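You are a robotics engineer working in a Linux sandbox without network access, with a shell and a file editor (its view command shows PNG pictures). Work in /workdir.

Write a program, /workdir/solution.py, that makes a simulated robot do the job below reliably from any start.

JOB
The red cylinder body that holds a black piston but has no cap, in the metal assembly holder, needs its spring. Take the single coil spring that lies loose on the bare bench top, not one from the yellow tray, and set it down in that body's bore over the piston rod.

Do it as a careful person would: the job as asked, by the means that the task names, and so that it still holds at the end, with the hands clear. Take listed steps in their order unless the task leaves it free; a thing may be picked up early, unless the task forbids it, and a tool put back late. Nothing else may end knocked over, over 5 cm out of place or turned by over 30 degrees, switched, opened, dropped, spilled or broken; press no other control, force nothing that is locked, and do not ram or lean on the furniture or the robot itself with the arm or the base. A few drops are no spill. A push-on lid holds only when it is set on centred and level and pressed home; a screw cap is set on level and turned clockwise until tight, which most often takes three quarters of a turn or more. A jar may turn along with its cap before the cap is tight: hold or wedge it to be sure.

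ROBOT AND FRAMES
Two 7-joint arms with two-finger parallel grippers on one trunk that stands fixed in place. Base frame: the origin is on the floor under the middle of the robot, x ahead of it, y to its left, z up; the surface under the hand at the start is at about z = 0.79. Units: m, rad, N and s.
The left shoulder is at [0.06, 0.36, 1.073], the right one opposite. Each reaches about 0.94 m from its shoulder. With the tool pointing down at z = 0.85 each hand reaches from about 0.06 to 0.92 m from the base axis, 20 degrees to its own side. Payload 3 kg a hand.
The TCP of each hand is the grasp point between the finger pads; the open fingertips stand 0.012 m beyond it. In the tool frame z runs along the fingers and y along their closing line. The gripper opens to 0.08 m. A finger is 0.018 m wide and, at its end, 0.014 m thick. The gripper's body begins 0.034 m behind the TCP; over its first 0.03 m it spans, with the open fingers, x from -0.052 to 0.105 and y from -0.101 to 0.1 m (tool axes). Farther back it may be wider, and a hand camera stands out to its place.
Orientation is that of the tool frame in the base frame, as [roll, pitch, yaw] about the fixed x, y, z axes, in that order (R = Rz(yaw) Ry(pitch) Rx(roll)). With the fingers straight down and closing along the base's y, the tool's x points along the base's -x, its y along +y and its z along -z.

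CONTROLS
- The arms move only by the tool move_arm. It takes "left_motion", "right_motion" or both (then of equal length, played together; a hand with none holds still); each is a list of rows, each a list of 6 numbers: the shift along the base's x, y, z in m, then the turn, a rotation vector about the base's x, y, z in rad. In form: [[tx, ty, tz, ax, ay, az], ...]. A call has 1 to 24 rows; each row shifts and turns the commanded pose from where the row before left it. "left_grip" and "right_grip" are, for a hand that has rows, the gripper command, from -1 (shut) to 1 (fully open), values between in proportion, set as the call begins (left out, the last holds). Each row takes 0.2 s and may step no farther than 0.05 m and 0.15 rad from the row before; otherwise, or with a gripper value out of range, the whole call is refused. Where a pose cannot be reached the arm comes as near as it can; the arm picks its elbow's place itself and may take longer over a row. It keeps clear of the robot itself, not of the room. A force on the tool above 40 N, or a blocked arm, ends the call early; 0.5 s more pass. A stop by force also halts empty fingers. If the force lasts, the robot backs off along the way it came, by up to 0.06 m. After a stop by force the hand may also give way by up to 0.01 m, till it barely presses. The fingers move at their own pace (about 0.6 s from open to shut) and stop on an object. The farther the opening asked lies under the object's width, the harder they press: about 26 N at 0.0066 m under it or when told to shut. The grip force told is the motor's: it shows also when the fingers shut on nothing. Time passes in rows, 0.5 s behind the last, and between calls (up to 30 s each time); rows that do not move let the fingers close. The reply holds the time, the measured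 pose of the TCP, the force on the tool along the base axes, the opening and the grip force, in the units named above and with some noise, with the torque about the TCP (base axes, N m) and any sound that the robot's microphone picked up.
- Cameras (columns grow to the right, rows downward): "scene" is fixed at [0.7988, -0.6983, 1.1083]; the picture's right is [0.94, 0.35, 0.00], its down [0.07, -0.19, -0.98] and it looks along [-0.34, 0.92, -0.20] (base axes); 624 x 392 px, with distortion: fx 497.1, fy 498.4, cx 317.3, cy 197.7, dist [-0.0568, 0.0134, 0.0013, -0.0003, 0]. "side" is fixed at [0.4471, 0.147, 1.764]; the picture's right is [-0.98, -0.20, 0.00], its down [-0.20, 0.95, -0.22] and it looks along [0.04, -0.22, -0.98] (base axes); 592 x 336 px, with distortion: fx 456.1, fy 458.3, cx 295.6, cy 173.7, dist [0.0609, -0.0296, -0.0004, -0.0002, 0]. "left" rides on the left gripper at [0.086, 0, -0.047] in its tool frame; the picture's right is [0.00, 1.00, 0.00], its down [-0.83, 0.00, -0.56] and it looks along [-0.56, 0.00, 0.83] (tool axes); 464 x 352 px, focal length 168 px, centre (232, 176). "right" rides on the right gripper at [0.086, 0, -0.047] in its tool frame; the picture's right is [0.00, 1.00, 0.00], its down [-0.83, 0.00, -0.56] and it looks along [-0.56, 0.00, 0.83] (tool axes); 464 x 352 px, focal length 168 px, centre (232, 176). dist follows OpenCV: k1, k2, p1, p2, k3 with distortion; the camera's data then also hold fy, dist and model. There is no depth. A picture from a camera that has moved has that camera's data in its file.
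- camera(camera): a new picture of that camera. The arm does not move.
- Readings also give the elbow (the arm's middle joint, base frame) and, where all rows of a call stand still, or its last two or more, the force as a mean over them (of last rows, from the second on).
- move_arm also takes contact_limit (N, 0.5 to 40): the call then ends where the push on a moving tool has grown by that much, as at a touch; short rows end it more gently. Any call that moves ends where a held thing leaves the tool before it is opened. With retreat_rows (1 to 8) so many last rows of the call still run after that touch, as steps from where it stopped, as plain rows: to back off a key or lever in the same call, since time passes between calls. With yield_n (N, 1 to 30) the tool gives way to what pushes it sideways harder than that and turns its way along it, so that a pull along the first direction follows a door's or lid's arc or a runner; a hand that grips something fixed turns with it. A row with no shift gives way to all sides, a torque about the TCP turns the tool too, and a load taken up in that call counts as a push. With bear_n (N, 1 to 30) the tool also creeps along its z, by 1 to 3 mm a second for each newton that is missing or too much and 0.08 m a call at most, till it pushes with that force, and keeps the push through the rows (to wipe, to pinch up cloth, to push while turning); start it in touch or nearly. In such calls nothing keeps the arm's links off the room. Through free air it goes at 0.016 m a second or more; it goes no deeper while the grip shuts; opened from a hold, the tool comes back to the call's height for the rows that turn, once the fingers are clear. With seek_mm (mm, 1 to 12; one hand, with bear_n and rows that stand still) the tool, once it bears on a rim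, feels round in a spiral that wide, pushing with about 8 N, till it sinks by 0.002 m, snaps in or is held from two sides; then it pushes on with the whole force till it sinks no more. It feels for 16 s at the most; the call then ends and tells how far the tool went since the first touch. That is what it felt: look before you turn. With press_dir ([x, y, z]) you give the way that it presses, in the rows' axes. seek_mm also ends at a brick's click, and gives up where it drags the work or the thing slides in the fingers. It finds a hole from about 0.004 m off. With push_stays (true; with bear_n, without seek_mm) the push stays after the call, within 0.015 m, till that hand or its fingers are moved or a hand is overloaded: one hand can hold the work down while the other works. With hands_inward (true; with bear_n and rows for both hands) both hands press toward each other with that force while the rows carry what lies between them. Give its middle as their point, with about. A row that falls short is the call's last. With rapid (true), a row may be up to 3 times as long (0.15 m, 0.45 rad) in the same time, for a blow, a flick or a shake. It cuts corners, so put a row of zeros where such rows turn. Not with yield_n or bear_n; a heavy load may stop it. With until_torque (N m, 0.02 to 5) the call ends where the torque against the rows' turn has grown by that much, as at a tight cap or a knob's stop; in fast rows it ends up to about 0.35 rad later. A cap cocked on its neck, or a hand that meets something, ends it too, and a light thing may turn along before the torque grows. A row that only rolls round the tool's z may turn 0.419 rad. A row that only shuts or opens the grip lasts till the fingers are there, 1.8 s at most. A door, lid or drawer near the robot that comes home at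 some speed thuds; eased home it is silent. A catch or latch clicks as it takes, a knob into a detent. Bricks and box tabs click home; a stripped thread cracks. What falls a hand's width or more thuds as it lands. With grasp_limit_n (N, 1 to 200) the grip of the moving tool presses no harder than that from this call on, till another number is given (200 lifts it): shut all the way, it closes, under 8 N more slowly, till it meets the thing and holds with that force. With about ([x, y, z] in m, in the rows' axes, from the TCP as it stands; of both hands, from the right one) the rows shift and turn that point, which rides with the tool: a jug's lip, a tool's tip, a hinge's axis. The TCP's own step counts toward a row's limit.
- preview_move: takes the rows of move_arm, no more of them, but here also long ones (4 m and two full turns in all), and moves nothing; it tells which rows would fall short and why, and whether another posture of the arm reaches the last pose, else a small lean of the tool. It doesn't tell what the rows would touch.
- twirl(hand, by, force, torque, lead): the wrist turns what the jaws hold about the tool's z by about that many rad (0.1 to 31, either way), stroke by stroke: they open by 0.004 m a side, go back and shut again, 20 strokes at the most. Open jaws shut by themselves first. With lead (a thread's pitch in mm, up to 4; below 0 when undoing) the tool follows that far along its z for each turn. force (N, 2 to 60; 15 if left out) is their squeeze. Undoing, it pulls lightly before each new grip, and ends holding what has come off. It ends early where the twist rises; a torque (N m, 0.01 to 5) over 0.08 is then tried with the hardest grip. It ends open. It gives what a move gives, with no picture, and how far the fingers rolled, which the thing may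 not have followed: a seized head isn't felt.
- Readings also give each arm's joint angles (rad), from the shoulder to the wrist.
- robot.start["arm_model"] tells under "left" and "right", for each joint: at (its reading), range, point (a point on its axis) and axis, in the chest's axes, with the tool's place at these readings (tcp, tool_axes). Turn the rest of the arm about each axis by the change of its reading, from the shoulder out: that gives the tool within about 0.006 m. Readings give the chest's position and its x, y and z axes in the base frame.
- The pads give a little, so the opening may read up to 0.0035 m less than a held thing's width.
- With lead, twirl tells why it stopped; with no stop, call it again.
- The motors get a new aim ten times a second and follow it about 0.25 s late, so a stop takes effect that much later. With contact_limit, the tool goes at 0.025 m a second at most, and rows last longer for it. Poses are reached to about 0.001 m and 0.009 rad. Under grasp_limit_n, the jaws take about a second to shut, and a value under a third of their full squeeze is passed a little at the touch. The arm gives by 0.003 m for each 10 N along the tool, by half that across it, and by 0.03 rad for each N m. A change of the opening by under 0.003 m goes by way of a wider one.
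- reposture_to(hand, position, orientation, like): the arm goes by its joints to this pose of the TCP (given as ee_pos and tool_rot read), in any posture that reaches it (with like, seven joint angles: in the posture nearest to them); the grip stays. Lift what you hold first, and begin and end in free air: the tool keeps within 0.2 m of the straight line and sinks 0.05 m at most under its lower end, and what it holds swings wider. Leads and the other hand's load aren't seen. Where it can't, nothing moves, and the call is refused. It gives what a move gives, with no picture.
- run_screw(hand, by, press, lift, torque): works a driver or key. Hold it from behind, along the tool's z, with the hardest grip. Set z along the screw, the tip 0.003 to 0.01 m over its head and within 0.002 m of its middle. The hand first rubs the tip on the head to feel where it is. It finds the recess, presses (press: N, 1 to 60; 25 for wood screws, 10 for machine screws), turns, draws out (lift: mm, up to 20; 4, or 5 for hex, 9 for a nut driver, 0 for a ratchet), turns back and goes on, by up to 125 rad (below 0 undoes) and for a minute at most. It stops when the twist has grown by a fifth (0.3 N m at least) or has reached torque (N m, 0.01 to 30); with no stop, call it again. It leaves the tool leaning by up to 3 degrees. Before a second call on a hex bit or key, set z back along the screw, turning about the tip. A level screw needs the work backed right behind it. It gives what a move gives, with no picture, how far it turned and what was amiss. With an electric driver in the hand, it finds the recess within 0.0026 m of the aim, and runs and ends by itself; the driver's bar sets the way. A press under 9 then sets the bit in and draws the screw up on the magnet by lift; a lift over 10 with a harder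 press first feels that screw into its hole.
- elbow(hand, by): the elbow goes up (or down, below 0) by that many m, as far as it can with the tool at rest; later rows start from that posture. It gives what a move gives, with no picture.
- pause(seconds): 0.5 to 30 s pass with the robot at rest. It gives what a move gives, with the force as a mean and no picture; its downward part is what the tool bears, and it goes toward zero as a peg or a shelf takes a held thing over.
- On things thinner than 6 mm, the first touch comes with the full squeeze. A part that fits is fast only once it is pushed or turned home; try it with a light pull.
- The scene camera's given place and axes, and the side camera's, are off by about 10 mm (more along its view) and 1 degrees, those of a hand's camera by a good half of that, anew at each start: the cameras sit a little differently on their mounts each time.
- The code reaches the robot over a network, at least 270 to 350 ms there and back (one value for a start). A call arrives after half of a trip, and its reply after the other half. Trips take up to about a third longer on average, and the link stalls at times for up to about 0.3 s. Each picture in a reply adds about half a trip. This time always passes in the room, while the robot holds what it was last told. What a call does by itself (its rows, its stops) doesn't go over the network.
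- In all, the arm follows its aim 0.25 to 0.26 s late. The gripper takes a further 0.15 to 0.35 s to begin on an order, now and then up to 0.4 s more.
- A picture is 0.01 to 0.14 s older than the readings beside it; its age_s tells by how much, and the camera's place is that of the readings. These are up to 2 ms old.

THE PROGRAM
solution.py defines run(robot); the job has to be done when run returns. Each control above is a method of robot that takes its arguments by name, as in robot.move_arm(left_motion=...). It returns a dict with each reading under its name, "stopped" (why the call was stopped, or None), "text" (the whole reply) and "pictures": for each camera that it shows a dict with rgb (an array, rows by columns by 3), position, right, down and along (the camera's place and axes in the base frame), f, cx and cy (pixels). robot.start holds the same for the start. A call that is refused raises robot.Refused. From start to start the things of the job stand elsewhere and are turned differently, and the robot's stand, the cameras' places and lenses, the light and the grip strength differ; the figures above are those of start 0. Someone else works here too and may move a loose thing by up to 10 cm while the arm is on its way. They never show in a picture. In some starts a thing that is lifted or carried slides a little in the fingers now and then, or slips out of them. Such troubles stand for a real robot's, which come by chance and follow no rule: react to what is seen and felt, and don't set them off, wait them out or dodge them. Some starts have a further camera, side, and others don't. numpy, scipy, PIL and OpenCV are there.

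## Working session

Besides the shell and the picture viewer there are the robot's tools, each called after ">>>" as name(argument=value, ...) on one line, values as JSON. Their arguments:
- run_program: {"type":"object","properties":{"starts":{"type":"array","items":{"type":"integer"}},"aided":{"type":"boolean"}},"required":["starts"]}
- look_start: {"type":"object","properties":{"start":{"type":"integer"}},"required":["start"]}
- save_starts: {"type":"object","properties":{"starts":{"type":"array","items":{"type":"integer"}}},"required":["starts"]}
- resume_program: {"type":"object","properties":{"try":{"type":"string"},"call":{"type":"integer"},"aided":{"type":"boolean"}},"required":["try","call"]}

Start 0 reads:
clock: 0.0
left_ee_pos: [0.5687, 0.2585, 1.0897]
left_tool_rot: [3.141, 0.0, -3.141]
left_ft_force: [0.0, -0.4, 0.4]
left_wrist_torque: [-0.01, 0.0, -0.01]
left_finger_gap: 0.0799
left_finger_force: 0.1
left_joint angles: [0.106, -0.099, 0.087, 2.136, 0.01, 1.105, 0.188]
left_elbow: [0.1078, 0.3444, 1.4001]
right_ee_pos: [0.4929, -0.2147, 1.0502]
right_tool_rot: [-3.141, 0.0, -3.142]
right_ft_force: [-0.2, 0.4, 0.0]
right_wrist_torque: [0.02, -0.01, 0.03]
right_finger_gap: 0.0798
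right_finger_force: 0.0
right_joint angles: [0.182, -0.25, 0.136, 2.4, 0.04, 0.988, 0.293]
right_elbow: [0.0628, -0.349, 1.4015]
chest position: [0.0001, -0.0001, 1.0729]
chest axes: [[1.0, -0.0002, 0.0], [0.0002, 1.0, 0.0], [0.0, 0.0, 1.0]]
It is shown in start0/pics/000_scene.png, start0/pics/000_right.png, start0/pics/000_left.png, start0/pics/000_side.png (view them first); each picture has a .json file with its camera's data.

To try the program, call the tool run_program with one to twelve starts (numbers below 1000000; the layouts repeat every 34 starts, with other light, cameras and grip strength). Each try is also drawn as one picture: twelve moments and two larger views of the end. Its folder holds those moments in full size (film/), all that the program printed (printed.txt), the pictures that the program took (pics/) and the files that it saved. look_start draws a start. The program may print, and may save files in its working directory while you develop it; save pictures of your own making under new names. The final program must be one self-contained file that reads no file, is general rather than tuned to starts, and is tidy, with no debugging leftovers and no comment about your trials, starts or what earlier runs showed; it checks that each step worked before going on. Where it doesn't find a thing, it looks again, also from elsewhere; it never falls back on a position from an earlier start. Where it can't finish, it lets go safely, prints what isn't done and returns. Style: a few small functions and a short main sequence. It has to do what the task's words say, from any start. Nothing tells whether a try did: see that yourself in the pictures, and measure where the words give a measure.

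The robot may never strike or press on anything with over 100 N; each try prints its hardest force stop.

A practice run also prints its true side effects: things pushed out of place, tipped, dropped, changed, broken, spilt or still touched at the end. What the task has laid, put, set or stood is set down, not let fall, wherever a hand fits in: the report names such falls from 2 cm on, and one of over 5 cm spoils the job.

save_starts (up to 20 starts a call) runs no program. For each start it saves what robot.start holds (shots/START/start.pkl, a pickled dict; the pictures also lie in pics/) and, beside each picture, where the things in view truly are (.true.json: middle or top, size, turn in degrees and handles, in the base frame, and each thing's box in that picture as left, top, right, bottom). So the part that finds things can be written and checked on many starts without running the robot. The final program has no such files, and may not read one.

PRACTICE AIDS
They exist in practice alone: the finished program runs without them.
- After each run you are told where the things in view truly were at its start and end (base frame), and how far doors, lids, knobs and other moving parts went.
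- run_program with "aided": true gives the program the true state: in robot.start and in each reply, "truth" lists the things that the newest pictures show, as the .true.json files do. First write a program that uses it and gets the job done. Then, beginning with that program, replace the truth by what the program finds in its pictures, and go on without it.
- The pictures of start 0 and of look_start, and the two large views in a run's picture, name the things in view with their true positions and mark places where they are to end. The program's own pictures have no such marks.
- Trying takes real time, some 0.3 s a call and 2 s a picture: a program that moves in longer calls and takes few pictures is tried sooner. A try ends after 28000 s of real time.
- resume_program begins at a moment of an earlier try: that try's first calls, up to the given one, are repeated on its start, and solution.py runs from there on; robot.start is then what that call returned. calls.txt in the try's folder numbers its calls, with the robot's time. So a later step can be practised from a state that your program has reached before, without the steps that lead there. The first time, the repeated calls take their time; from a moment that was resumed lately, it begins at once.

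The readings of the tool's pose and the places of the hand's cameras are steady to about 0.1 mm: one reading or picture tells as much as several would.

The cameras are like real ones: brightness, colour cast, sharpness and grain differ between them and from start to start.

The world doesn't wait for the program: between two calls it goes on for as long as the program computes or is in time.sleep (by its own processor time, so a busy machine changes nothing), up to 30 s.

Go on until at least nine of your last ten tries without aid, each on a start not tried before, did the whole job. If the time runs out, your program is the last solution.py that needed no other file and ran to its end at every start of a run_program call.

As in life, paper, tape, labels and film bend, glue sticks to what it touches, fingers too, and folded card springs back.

```bash
cd /workdir; ls -la . start0 start0/pics; cat start0/pics/*.json; nproc; python -V; pip list 2>/dev/null | head -50
```

```text
.:
total 16
drwxr-xr-x  4 agent agent 4096 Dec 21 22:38 .
drwxr-xr-x 22 root  root  4096 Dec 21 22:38 ..
drwxr-xr-x  2 agent agent 4096 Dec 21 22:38 pics
drwxr-xr-x  3 agent agent 4096 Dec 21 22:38 start0

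start0:
total 12
drwxr-xr-x 3 agent agent 4096 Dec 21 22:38 .
drwxr-xr-x 4 agent agent 4096 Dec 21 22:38 ..
drwxr-xr-x 2 agent agent 4096 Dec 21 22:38 pics

start0/pics:
total 1128
drwxr-xr-x 2 agent agent   4096 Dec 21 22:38 .
drwxr-xr-x 3 agent agent   4096 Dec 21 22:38 ..
-rw-r--r-- 1 agent agent    194 Jan  1  1970 000_left.json
-rw-r--r-- 1 agent agent 244455 Jan  1  1970 000_left.png
-rw-r--r-- 1 agent agent    194 Jan  1  1970 000_right.json
-rw-r--r-- 1 agent agent 226288 Jan  1  1970 000_right.png
-rw-r--r-- 1 agent agent    275 Jan  1  1970 000_scene.json
-rw-r--r-- 1 agent agent 346935 Jan  1  1970 000_scene.png
-rw-r--r-- 1 agent agent    276 Jan  1  1970 000_side.json
-rw-r--r-- 1 agent agent 303543 Jan  1  1970 000_side.png
{"position": [0.4836, 0.2579, 1.1374], "right": [0.0003, 1.0, -0.0], "down": [0.8266, -0.0002, 0.5627], "along": [0.5627, -0.0002, -0.8266], "f": 168.5, "cx": 232.0, "cy": 176.0, "age_s": 0.099}{"position": [0.407, -0.216, 1.0977], "right": [0.0001, 1.0, 0.0003], "down": [0.8266, -0.0002, 0.5628], "along": [0.5628, 0.0001, -0.8266], "f": 168.5, "cx": 232.0, "cy": 176.0, "age_s": 0.115}{"position": [0.7988, -0.6983, 1.1083], "right": [0.9382, 0.346, 0.0], "down": [0.0691, -0.1874, -0.9799], "along": [-0.339, 0.9193, -0.1997], "f": 497.1, "cx": 317.3, "cy": 197.7, "fy": 498.4, "dist": [-0.0568, 0.0134, 0.0013, -0.0003, 0], "model": "radial", "age_s": 0.116}{"position": [0.4471, 0.147, 1.764], "right": [-0.9794, -0.2021, 0.0], "down": [-0.1971, 0.955, -0.2215], "along": [0.0448, -0.2169, -0.9752], "f": 456.1, "cx": 295.6, "cy": 173.7, "fy": 458.3, "dist": [0.0609, -0.0296, -0.0004, -0.0002, 0], "model": "radial", "age_s": 0.116}2
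Python 3.13.15
```

View /workdir/start0/pics/000_scene.png

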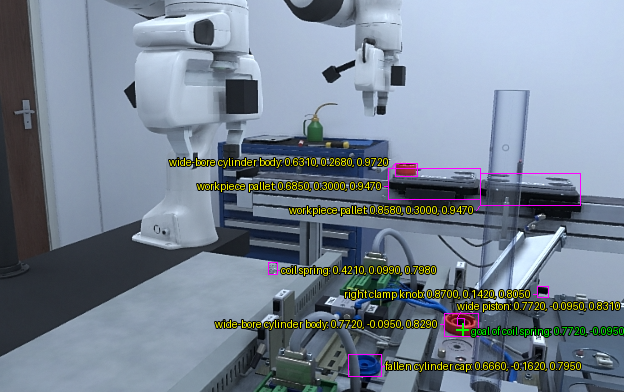

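View /workdir/start0/pics/000_right.png

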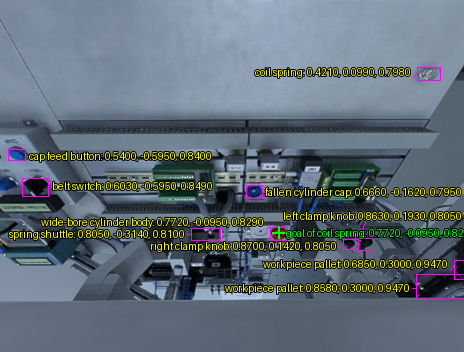

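View /workdir/start0/pics/000_left.png

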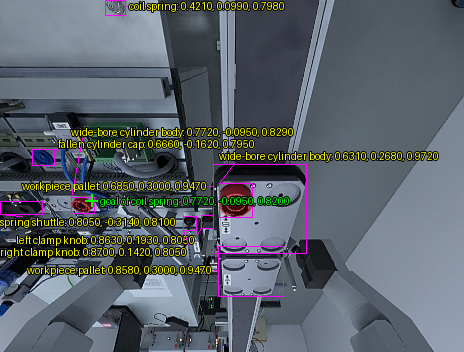

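View /workdir/start0/pics/000_side.png

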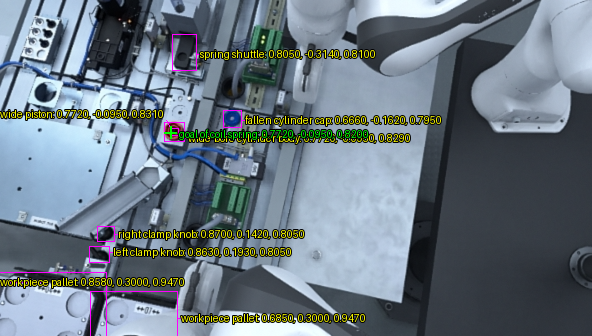

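>>> save_starts(starts=[0,1,2,3,4,5,6,7,8,9,10,11,12,13,14,15,16,17,18,19])

```text
shots/0: start.pkl, pics/000_scene.true.json, pics/000_right.true.json, pics/000_left.true.json, pics/000_side.true.json
shots/1: start.pkl, pics/000_scene.true.json, pics/000_right.true.json, pics/000_left.true.json, pics/000_side.true.json
shots/2: start.pkl, pics/000_scene.true.json, pics/000_right.true.json, pics/000_left.true.json, pics/000_side.true.json
shots/3: start.pkl, pics/000_scene.true.json, pics/000_right.true.json, pics/000_left.true.json, pics/000_side.true.json
shots/4: start.pkl, pics/000_scene.true.json, pics/000_right.true.json, pics/000_left.true.json, pics/000_side.true.json
shots/5: start.pkl, pics/000_scene.true.json, pics/000_right.true.json, pics/000_left.true.json, pics/000_side.true.json
shots/6: start.pkl, pics/000_scene.true.json, pics/000_right.true.json, pics/000_left.true.json, pics/000_side.true.json
shots/7: start.pkl, pics/000_scene.true.json, pics/000_right.true.json, pics/000_left.true.json, pics/000_side.true.json
shots/8: start.pkl, pics/000_scene.true.json, pics/000_right.true.json, pics/000_left.true.json, pics/000_side.true.json
shots/9: start.pkl, pics/000_scene.true.json, pics/000_right.true.json, pics/000_left.true.json, pics/000_side.true.json
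shots/10: start.pkl, pics/000_scene.true.json, pics/000_right.true.json, pics/000_left.true.json, pics/000_side.true.json
shots/11: start.pkl, pics/000_scene.true.json, pics/000_right.true.json, pics/000_left.true.json, pics/000_side.true.json
shots/12: start.pkl, pics/000_scene.true.json, pics/000_right.true.json, pics/000_left.true.json, pics/000_side.true.json
shots/13: start.pkl, pics/000_scene.true.json, pics/000_right.true.json, pics/000_left.true.json, pics/000_side.true.json
shots/14: start.pkl, pics/000_scene.true.json, pics/000_right.true.json, pics/000_left.true.json, pics/000_side.true.json
shots/15: start.pkl, pics/000_scene.true.json, pics/000_right.true.json, pics/000_left.true.json, pics/000_side.true.json
shots/16: start.pkl, pics/000_scene.true.json, pics/000_right.true.json, pics/000_left.true.json, pics/000_side.true.json
shots/17: start.pkl, pics/000_scene.true.json, pics/000_right.true.json, pics/000_left.true.json, pics/000_side.true.json
shots/18: start.pkl, pics/000_scene.true.json, pics/000_right.true.json, pics/000_left.true.json, pics/000_side.true.json
shots/19: start.pkl, pics/000_scene.true.json, pics/000_right.true.json, pics/000_left.true.json, pics/000_side.true.json
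```

```bash
cd /workdir; ls -R shots/0; cat shots/0/pics/*.true.json; python -c "
import pickle
s=pickle.load(open('shots/0/start.pkl','rb'))
for k,v in s.items():
    if k=='pictures':
        for c,p in v.items(): print(c,{a:(b if a!='rgb' else b.shape) for a,b in p.items()})
    else: print(k,v)
"
```

```text
shots/0:
pics
start.pkl

shots/0/pics:
000_left.json
000_left.png
000_left.true.json
000_right.json
000_right.png
000_right.true.json
000_scene.json
000_scene.png
000_scene.true.json
000_side.json
000_side.png
000_side.true.json
{"time_s": 0.0, "things": [{"name": "coil spring", "centre": [0.421, 0.099, 0.798], "size": [0.017, 0.017, 0.017], "yaw": 52.0, "tilt": 0, "foot_top_z": [0.79, 0.807], "box": [105, 0, 125, 15]}, {"name": "holder body bore", "top": [0.772, -0.095, 0.82], "size": [0.02, 0.02], "yaw": -90.0}, {"name": "wide-bore cylinder body", "centre": [0.631, 0.268, 0.972], "size": [0.04, 0.04, 0.025], "yaw": 10.0, "tilt": 0, "foot_top_z": [0.959, 0.984], "box": [219, 183, 252, 217]}, {"name": "workpiece pallet", "centre": [0.685, 0.3, 0.947], "size": [0.125, 0.171, 0.036], "yaw": -90.0, "tilt": 0, "foot_top_z": [0.929, 0.965], "box": [213, 164, 306, 253]}, {"name": "fallen cylinder cap", "centre": [0.666, -0.162, 0.795], "size": [0.04, 0.04, 0.01], "yaw": -70.0, "tilt": 180, "foot_top_z": [0.79, 0.8], "box": [32, 149, 54, 165]}, {"name": "workpiece pallet", "centre": [0.858, 0.3, 0.947], "size": [0.125, 0.171, 0.036], "yaw": -90.0, "tilt": 0, "foot_top_z": [0.929, 0.965], "box": [218, 246, 283, 296]}, {"name": "wide-bore cylinder body", "centre": [0.772, -0.095, 0.829], "size": [0.04, 0.04, 0.025], "yaw": -75.0, "tilt": 0, "foot_top_z": [0.817, 0.842], "box": [71, 197, 94, 213]}, {"name": "wide piston", "centre": [0.772, -0.095, 0.831], "size": [0.019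, 0.019, 0.023], "yaw": -90.0, "tilt": 0, "foot_top_z": [0.82, 0.843]}, {"name": "spring shuttle", "centre": [0.805, -0.314, 0.81], "moves": "slides", "axis": [0.0, -1.0, 0.0], "now": 0.0, "shut_open": [0.0, 0.069], "box": [0, 201, 42, 214]}, {"name": "left clamp knob", "centre": [0.863, 0.193, 0.805], "handles": [[0.87, 0.187, 0.81]], "moves": "turns", "axis": [0.0, 0.0, 1.0], "pivot": [0.861, 0.195, 0.79], "now": 0.0, "shut_open": [0.0, 90.0], "box": [201, 215, 213, 228]}, {"name": "right clamp knob", "centre": [0.87, 0.142, 0.805], "handles": [[0.878, 0.14, 0.81]], "moves": "turns", "axis": [0.0, 0.0, 1.0], "pivot": [0.866, 0.142, 0.79], "now": 0.0, "shut_open": [0.0, 90.0], "box": [183, 216, 196, 230]}, {"name": "cap feed button", "centre": [0.54, -0.595, 0.84], "handles": [[0.54, -0.595, 0.845]], "moves": "slides", "axis": [0.0, 0.0, -1.0], "now": -0.0, "shut_open": [0.0, 0.004]}, {"name": "belt switch", "centre": [0.603, -0.595, 0.849], "handles": [[0.603, -0.595, 0.855]], "moves": "turns", "axis": [0.0, 0.0, -1.0], "pivot": [0.603, -0.595, 0.835], "now": 0.0, "shut_open": [-50.0, 50.0]}]}{"time_s": 0.0, "things": [{"name": "coil spring", "centre": [0.421, 0.099, 0.798], "size": [0.017, 0.017, 0.017], "yaw": 52.0, "tilt": 0, "foot_top_z": [0.79, 0.807], "box": [417, 67, 440, 80]}, {"name": "holder body bore", "top": [0.772, -0.095, 0.82], "size": [0.02, 0.02], "yaw": -90.0}, {"name": "wide-bore cylinder body", "centre": [0.631, 0.268, 0.972], "size": [0.04, 0.04, 0.025], "yaw": 10.0, "tilt": 0, "foot_top_z": [0.959, 0.984]}, {"name": "workpiece pallet", "centre": [0.685, 0.3, 0.947], "size": [0.125, 0.171, 0.036], "yaw": -90.0, "tilt": 0, "foot_top_z": [0.929, 0.965], "box": [454, 260, 464, 279]}, {"name": "fallen cylinder cap", "centre": [0.666, -0.162, 0.795], "size":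 [0.04, 0.04, 0.01], "yaw": -70.0, "tilt": 180, "foot_top_z": [0.79, 0.8], "box": [246, 185, 262, 198]}, {"name": "workpiece pallet", "centre": [0.858, 0.3, 0.947], "size": [0.125, 0.171, 0.036], "yaw": -90.0, "tilt": 0, "foot_top_z": [0.929, 0.965], "box": [416, 274, 464, 298]}, {"name": "wide-bore cylinder body", "centre": [0.772, -0.095, 0.829], "size": [0.04, 0.04, 0.025], "yaw": -75.0, "tilt": 0, "foot_top_z": [0.817, 0.842], "box": [270, 227, 287, 240]}, {"name": "wide piston", "centre": [0.772, -0.095, 0.831], "size": [0.019, 0.019, 0.023], "yaw": -90.0, "tilt": 0, "foot_top_z": [0.82, 0.843]}, {"name": "spring shuttle", "centre": [0.805, -0.314, 0.81], "moves": "slides", "axis": [0.0, -1.0, 0.0], "now": 0.0, "shut_open": [0.0, 0.069], "box": [191, 228, 220, 240]}, {"name": "left clamp knob", "centre": [0.863, 0.193, 0.805], "handles": [[0.87, 0.187, 0.81]], "moves": "turns", "axis": [0.0, 0.0, 1.0], "pivot": [0.861, 0.195, 0.79], "now": 0.0, "shut_open": [0.0, 90.0], "box": [358, 238, 373, 250]}, {"name": "right clamp knob", "centre": [0.87, 0.142, 0.805], "handles": [[0.878, 0.14, 0.81]], "moves": "turns", "axis": [0.0, 0.0, 1.0], "pivot": [0.866, 0.142, 0.79], "now": 0.0, "shut_open": [0.0, 90.0], "box": [343, 239, 355, 249]}, {"name": "cap feed button", "centre": [0.54, -0.595, 0.84], "handles": [[0.54, -0.595, 0.845]], "moves": "slides", "axis": [0.0, 0.0, -1.0], "now": -0.0, "shut_open": [0.0, 0.004], "box": [8, 149, 25, 160]}, {"name": "belt switch", "centre": [0.603, -0.595, 0.849], "handles": [[0.603, -0.595, 0.855]], "moves": "turns", "axis": [0.0, 0.0, -1.0], "pivot": [0.603, -0.595, 0.835], "now": 0.0, "shut_open": [-50.0, 50.0], "box": [22, 178, 48, 196]}]}{"time_s": 0.0, "things": [{"name": "coil spring", "centre": [0.421, 0.099, 0.798], "size": [0.017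, 0.017, 0.017], "yaw": 52.0, "tilt": 0, "foot_top_z": [0.79, 0.807], "box": [268, 262, 277, 274]}, {"name": "holder body bore", "top": [0.772, -0.095, 0.82], "size": [0.02, 0.02], "yaw": -90.0}, {"name": "wide-bore cylinder body", "centre": [0.631, 0.268, 0.972], "size": [0.04, 0.04, 0.025], "yaw": 10.0, "tilt": 0, "foot_top_z": [0.959, 0.984], "box": [395, 163, 417, 176]}, {"name": "workpiece pallet", "centre": [0.685, 0.3, 0.947], "size": [0.125, 0.171, 0.036], "yaw": -90.0, "tilt": 0, "foot_top_z": [0.929, 0.965], "box": [388, 168, 480, 199]}, {"name": "fallen cylinder cap", "centre": [0.666, -0.162, 0.795], "size": [0.04, 0.04, 0.01], "yaw": -70.0, "tilt": 180, "foot_top_z": [0.79, 0.8], "box": [348, 354, 381, 376]}, {"name": "workpiece pallet", "centre": [0.858, 0.3, 0.947], "size": [0.125, 0.171, 0.036], "yaw": -90.0, "tilt": 0, "foot_top_z": [0.929, 0.965], "box": [480, 173, 580, 205]}, {"name": "wide-bore cylinder body", "centre": [0.772, -0.095, 0.829], "size": [0.04, 0.04, 0.025], "yaw": -75.0, "tilt": 0, "foot_top_z": [0.817, 0.842], "box": [444, 313, 478, 336]}, {"name": "wide piston", "centre": [0.772, -0.095, 0.831], "size": [0.019, 0.019, 0.023], "yaw": -90.0, "tilt": 0, "foot_top_z": [0.82, 0.843], "box": [457, 318, 464, 325]}, {"name": "spring shuttle", "centre": [0.805, -0.314, 0.81], "moves": "slides", "axis": [0.0, -1.0, 0.0], "now": 0.0, "shut_open": [0.0, 0.069]}, {"name": "left clamp knob", "centre": [0.863, 0.193, 0.805], "handles": [[0.87, 0.187, 0.81]], "moves": "turns", "axis": [0.0, 0.0, 1.0], "pivot": [0.861, 0.195, 0.79], "now": 0.0, "shut_open": [0.0, 90.0]}, {"name": "right clamp knob", "centre": [0.87, 0.142, 0.805], "handles": [[0.878, 0.14, 0.81]], "moves": "turns", "axis": [0.0, 0.0, 1.0], "pivot": [0.866, 0.142, 0.79], "now": 0.0, "shut_open":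 [0.0, 90.0], "box": [537, 286, 548, 297]}, {"name": "cap feed button", "centre": [0.54, -0.595, 0.84], "handles": [[0.54, -0.595, 0.845]], "moves": "slides", "axis": [0.0, 0.0, -1.0], "now": -0.0, "shut_open": [0.0, 0.004]}, {"name": "belt switch", "centre": [0.603, -0.595, 0.849], "handles": [[0.603, -0.595, 0.855]], "moves": "turns", "axis": [0.0, 0.0, -1.0], "pivot": [0.603, -0.595, 0.835], "now": 0.0, "shut_open": [-50.0, 50.0]}]}{"time_s": 0.0, "things": [{"name": "coil spring", "centre": [0.421, 0.099, 0.798], "size": [0.017, 0.017, 0.017], "yaw": 52.0, "tilt": 0, "foot_top_z": [0.79, 0.807]}, {"name": "holder body bore", "top": [0.772, -0.095, 0.82], "size": [0.02, 0.02], "yaw": -90.0}, {"name": "wide-bore cylinder body", "centre": [0.631, 0.268, 0.972], "size": [0.04, 0.04, 0.025], "yaw": 10.0, "tilt": 0, "foot_top_z": [0.959, 0.984]}, {"name": "workpiece pallet", "centre": [0.685, 0.3, 0.947], "size": [0.125, 0.171, 0.036], "yaw": -90.0, "tilt": 0, "foot_top_z": [0.929, 0.965], "box": [90, 291, 177, 350]}, {"name": "fallen cylinder cap", "centre": [0.666, -0.162, 0.795], "size": [0.04, 0.04, 0.01], "yaw": -70.0, "tilt": 180, "foot_top_z": [0.79, 0.8], "box": [223, 110, 241, 127]}, {"name": "workpiece pallet", "centre": [0.858, 0.3, 0.947], "size": [0.125, 0.171, 0.036], "yaw": -90.0, "tilt": 0, "foot_top_z": [0.929, 0.965], "box": [-13, 272, 106, 351]}, {"name": "wide-bore cylinder body", "centre": [0.772, -0.095, 0.829], "size": [0.04, 0.04, 0.025], "yaw": -75.0, "tilt": 0, "foot_top_z": [0.817, 0.842], "box": [164, 122, 184, 141]}, {"name": "wide piston", "centre": [0.772, -0.095, 0.831], "size": [0.019, 0.019, 0.023], "yaw": -90.0, "tilt": 0, "foot_top_z": [0.82, 0.843], "box": [170, 128, 178, 135]}, {"name": "spring shuttle", "centre": [0.805, -0.314, 0.81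], "moves": "slides", "axis": [0.0, -1.0, 0.0], "now": 0.0, "shut_open": [0.0, 0.069], "box": [172, 34, 196, 70]}, {"name": "left clamp knob", "centre": [0.863, 0.193, 0.805], "handles": [[0.87, 0.187, 0.81]], "moves": "turns", "axis": [0.0, 0.0, 1.0], "pivot": [0.861, 0.195, 0.79], "now": 0.0, "shut_open": [0.0, 90.0], "box": [89, 246, 109, 262]}, {"name": "right clamp knob", "centre": [0.87, 0.142, 0.805], "handles": [[0.878, 0.14, 0.81]], "moves": "turns", "axis": [0.0, 0.0, 1.0], "pivot": [0.866, 0.142, 0.79], "now": 0.0, "shut_open": [0.0, 90.0], "box": [97, 226, 114, 241]}, {"name": "cap feed button", "centre": [0.54, -0.595, 0.84], "handles": [[0.54, -0.595, 0.845]], "moves": "slides", "axis": [0.0, 0.0, -1.0], "now": -0.0, "shut_open": [0.0, 0.004]}, {"name": "belt switch", "centre": [0.603, -0.595, 0.849], "handles": [[0.603, -0.595, 0.855]], "moves": "turns", "axis": [0.0, 0.0, -1.0], "pivot": [0.603, -0.595, 0.835], "now": 0.0, "shut_open": [-50.0, 50.0]}]}stopped None
text clock: 0.0
left_ee_pos: [0.5687, 0.2585, 1.0897]
left_tool_rot: [3.141, 0.0, -3.141]
left_ft_force: [0.0, -0.4, 0.4]
left_wrist_torque: [-0.01, 0.0, -0.01]
left_finger_gap: 0.0799
left_finger_force: 0.1
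left_joint angles: [0.106, -0.099, 0.087, 2.136, 0.01, 1.105, 0.188]
left_elbow: [0.1078, 0.3444, 1.4001]
right_ee_pos: [0.4929, -0.2147, 1.0502]
right_tool_rot: [-3.141, 0.0, -3.142]
right_ft_force: [-0.2, 0.4, 0.0]
right_wrist_torque: [0.02, -0.01, 0.03]
right_finger_gap: 0.0798
right_finger_force: 0.0
right_joint angles: [0.182, -0.25, 0.136, 2.4, 0.04, 0.988, 0.293]
right_elbow: [0.0628, -0.349, 1.4015]
chest position: [0.0001, -0.0001, 1.0729]
chest axes: [[1.0, -0.0002, 0.0], [0.0002, 1.0, 0.0], [0.0, 0.0, 1.0]]
clock 0.0
left_ee_pos [0.5687, 0.2585, 1.0897]
left_tool_rot [3.141, 0.0, -3.141]
left_ft_force [0.0, -0.4, 0.4]
left_wrist_torque [-0.01, 0.0, -0.01]
left_finger_gap 0.0799
left_finger_force 0.1
left_joint angles [0.106, -0.099, 0.087, 2.136, 0.01, 1.105, 0.188]
left_elbow [0.1078, 0.3444, 1.4001]
right_ee_pos [0.4929, -0.2147, 1.0502]
right_tool_rot [-3.141, 0.0, -3.142]
right_ft_force [-0.2, 0.4, 0.0]
right_wrist_torque [0.02, -0.01, 0.03]
right_finger_gap 0.0798
right_finger_force 0.0
right_joint angles [0.182, -0.25, 0.136, 2.4, 0.04, 0.988, 0.293]
right_elbow [0.0628, -0.349, 1.4015]
chest position [0.0001, -0.0001, 1.0729]
chest axes [[1.0, -0.0002, 0.0], [0.0002, 1.0, 0.0], [0.0, 0.0, 1.0]]
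scene {'position': array([ 0.7988, -0.6983,  1.1083]), 'right': array([0.9382, 0.346 , 0.    ]), 'down': array([ 0.0691, -0.1874, -0.9799]), 'along': array([-0.339 ,  0.9193, -0.1997]), 'f': 497.1, 'cx': 317.3, 'cy': 197.7, 'fy': 498.4, 'dist': array([-0.0568,  0.0134,  0.0013, -0.0003,  0.    ]), 'model': 'radial', 'age_s': 0.116, 'rgb': (392, 624, 3)}
right {'position': array([ 0.407 , -0.216 ,  1.0977]), 'right': array([1.e-04, 1.e+00, 3.e-04]), 'down': array([ 8.266e-01, -2.000e-04,  5.628e-01]), 'along': array([ 5.628e-01,  1.000e-04, -8.266e-01]), 'f': 168.5, 'cx': 232.0, 'cy': 176.0, 'age_s': 0.115, 'rgb': (352, 464, 3)}
left {'position': array([0.4836, 0.2579, 1.1374]), 'right': array([ 3.e-04,  1.e+00, -0.e+00]), 'down': array([ 8.266e-01, -2.000e-04,  5.627e-01]), 'along': array([ 5.627e-01, -2.000e-04, -8.266e-01]), 'f': 168.5, 'cx': 232.0, 'cy': 176.0, 'age_s': 0.099, 'rgb': (352, 464, 3)}
side {'position': array([0.4471, 0.147 , 1.764 ]), 'right': array([-0.9794, -0.2021,  0.    ]), 'down': array([-0.1971,  0.955 , -0.2215]), 'along': array([ 0.0448, -0.2169, -0.9752]), 'f': 456.1, 'cx': 295.6, 'cy': 173.7, 'fy': 458.3, 'dist': array([ 0.0609, -0.0296, -0.0004, -0.0002,  0.    ]), 'model': 'radial', 'age_s': 0.116, 'rgb': (336, 592, 3)}
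arm_model {'left': {'at': [0.10699, -0.10018, 0.08744, 2.13698, 0.00977, 1.10444, 0.18919], 'range': [[-2.86234, 2.86234], [-1.72788, 1.72788], [-2.86234, 2.86234], [0.10472, 3.03687], [-2.86234, 2.86234], [-0.57596, 3.12414], [-3.64774, 2.07694]], 'point': [[0.06, 0.36, 0.0], [0.06, 0.36, 0.0], [0.0286, 0.3634, 0.3144], [0.1091, 0.3475, 0.3226], [0.4822, 0.2751, 0.2237], [0.4822, 0.2751, 0.2237], [0.5687, 0.2585, 0.1167]], 'axis': [[0.0, 0.0, -1.0], [0.1067, 0.9943, 0.0], [0.0995, -0.0107, -0.995], [0.1927, 0.9812, 0.0087], [-0.8772, 0.1683, 0.4496], [0.1884, 0.9821, 0.0], [0.0, 0.0, 1.0]], 'slides': [False, False, False, False, False, False, False], 'tcp': [0.5687, 0.2585, 0.0167], 'tool_axes': [[-1.0, 0.0003, 0.0], [0.0003, 1.0, 0.0], [0.0, 0.0, -1.0]]}, 'right': {'at': [0.18186, -0.24888, 0.13683, 2.4, 0.04049, 0.98855, 0.29269], 'range': [[-2.86234, 2.86234], [-1.72788, 1.72788], [-2.86234, 2.86234], [0.10472, 3.03687], [-2.86234, 2.86234], [-0.57596, 3.12414], [-3.64774, 2.07694]], 'point': [[0.06, -0.36, 0.0], [0.06, -0.36, 0.0], [-0.0165, -0.3741, 0.3063], [0.0593, -0.3487, 0.3264], [0.4089, -0.24, 0.1841], [0.4089, -0.24, 0.1841], [0.4931, -0.2146, 0.0771]], 'axis': [[0.0, 0.0, 1.0], [-0.1809, 0.9835, 0.0], [-0.2422, -0.0446, 0.9692], [-0.3092, 0.9504, -0.0336], [0.7998, 0.2408, -0.5499], [-0.2882, 0.9576, 0.0002], [-0.0001, 0.0002, -1.0]], 'slides': [False, False, False, False, False, False, False], 'tcp': [0.4931, -0.2146, -0.0229], 'tool_axes': [[-1.0, 0.0003, 0.0001], [0.0003, 1.0, 0.0002], [-0.0001, 0.0002, -1.0]]}}
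```

>>> save_starts(starts=[20,21,22,23,24,25,26,27,28,29,30,31,32,33])

```text
shots/20: start.pkl, pics/000_scene.true.json, pics/000_right.true.json, pics/000_left.true.json, pics/000_side.true.json
shots/21: start.pkl, pics/000_scene.true.json, pics/000_right.true.json, pics/000_left.true.json, pics/000_side.true.json
shots/22: start.pkl, pics/000_scene.true.json, pics/000_right.true.json, pics/000_left.true.json, pics/000_side.true.json
shots/23: start.pkl, pics/000_scene.true.json, pics/000_right.true.json, pics/000_left.true.json, pics/000_side.true.json
shots/24: start.pkl, pics/000_scene.true.json, pics/000_right.true.json, pics/000_left.true.json, pics/000_side.true.json
shots/25: start.pkl, pics/000_scene.true.json, pics/000_right.true.json, pics/000_left.true.json, pics/000_side.true.json
shots/26: start.pkl, pics/000_scene.true.json, pics/000_right.true.json, pics/000_left.true.json, pics/000_side.true.json
shots/27: start.pkl, pics/000_scene.true.json, pics/000_right.true.json, pics/000_left.true.json, pics/000_side.true.json
shots/28: start.pkl, pics/000_scene.true.json, pics/000_right.true.json, pics/000_left.true.json, pics/000_side.true.json
shots/29: start.pkl, pics/000_scene.true.json, pics/000_right.true.json, pics/000_left.true.json, pics/000_side.true.json
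shots/30: start.pkl, pics/000_scene.true.json, pics/000_right.true.json, pics/000_left.true.json, pics/000_side.true.json
shots/31: start.pkl, pics/000_scene.true.json, pics/000_right.true.json, pics/000_left.true.json, pics/000_side.true.json
shots/32: start.pkl, pics/000_scene.true.json, pics/000_right.true.json, pics/000_left.true.json, pics/000_side.true.json
shots/33: start.pkl, pics/000_scene.true.json, pics/000_right.true.json, pics/000_left.true.json, pics/000_side.true.json
```

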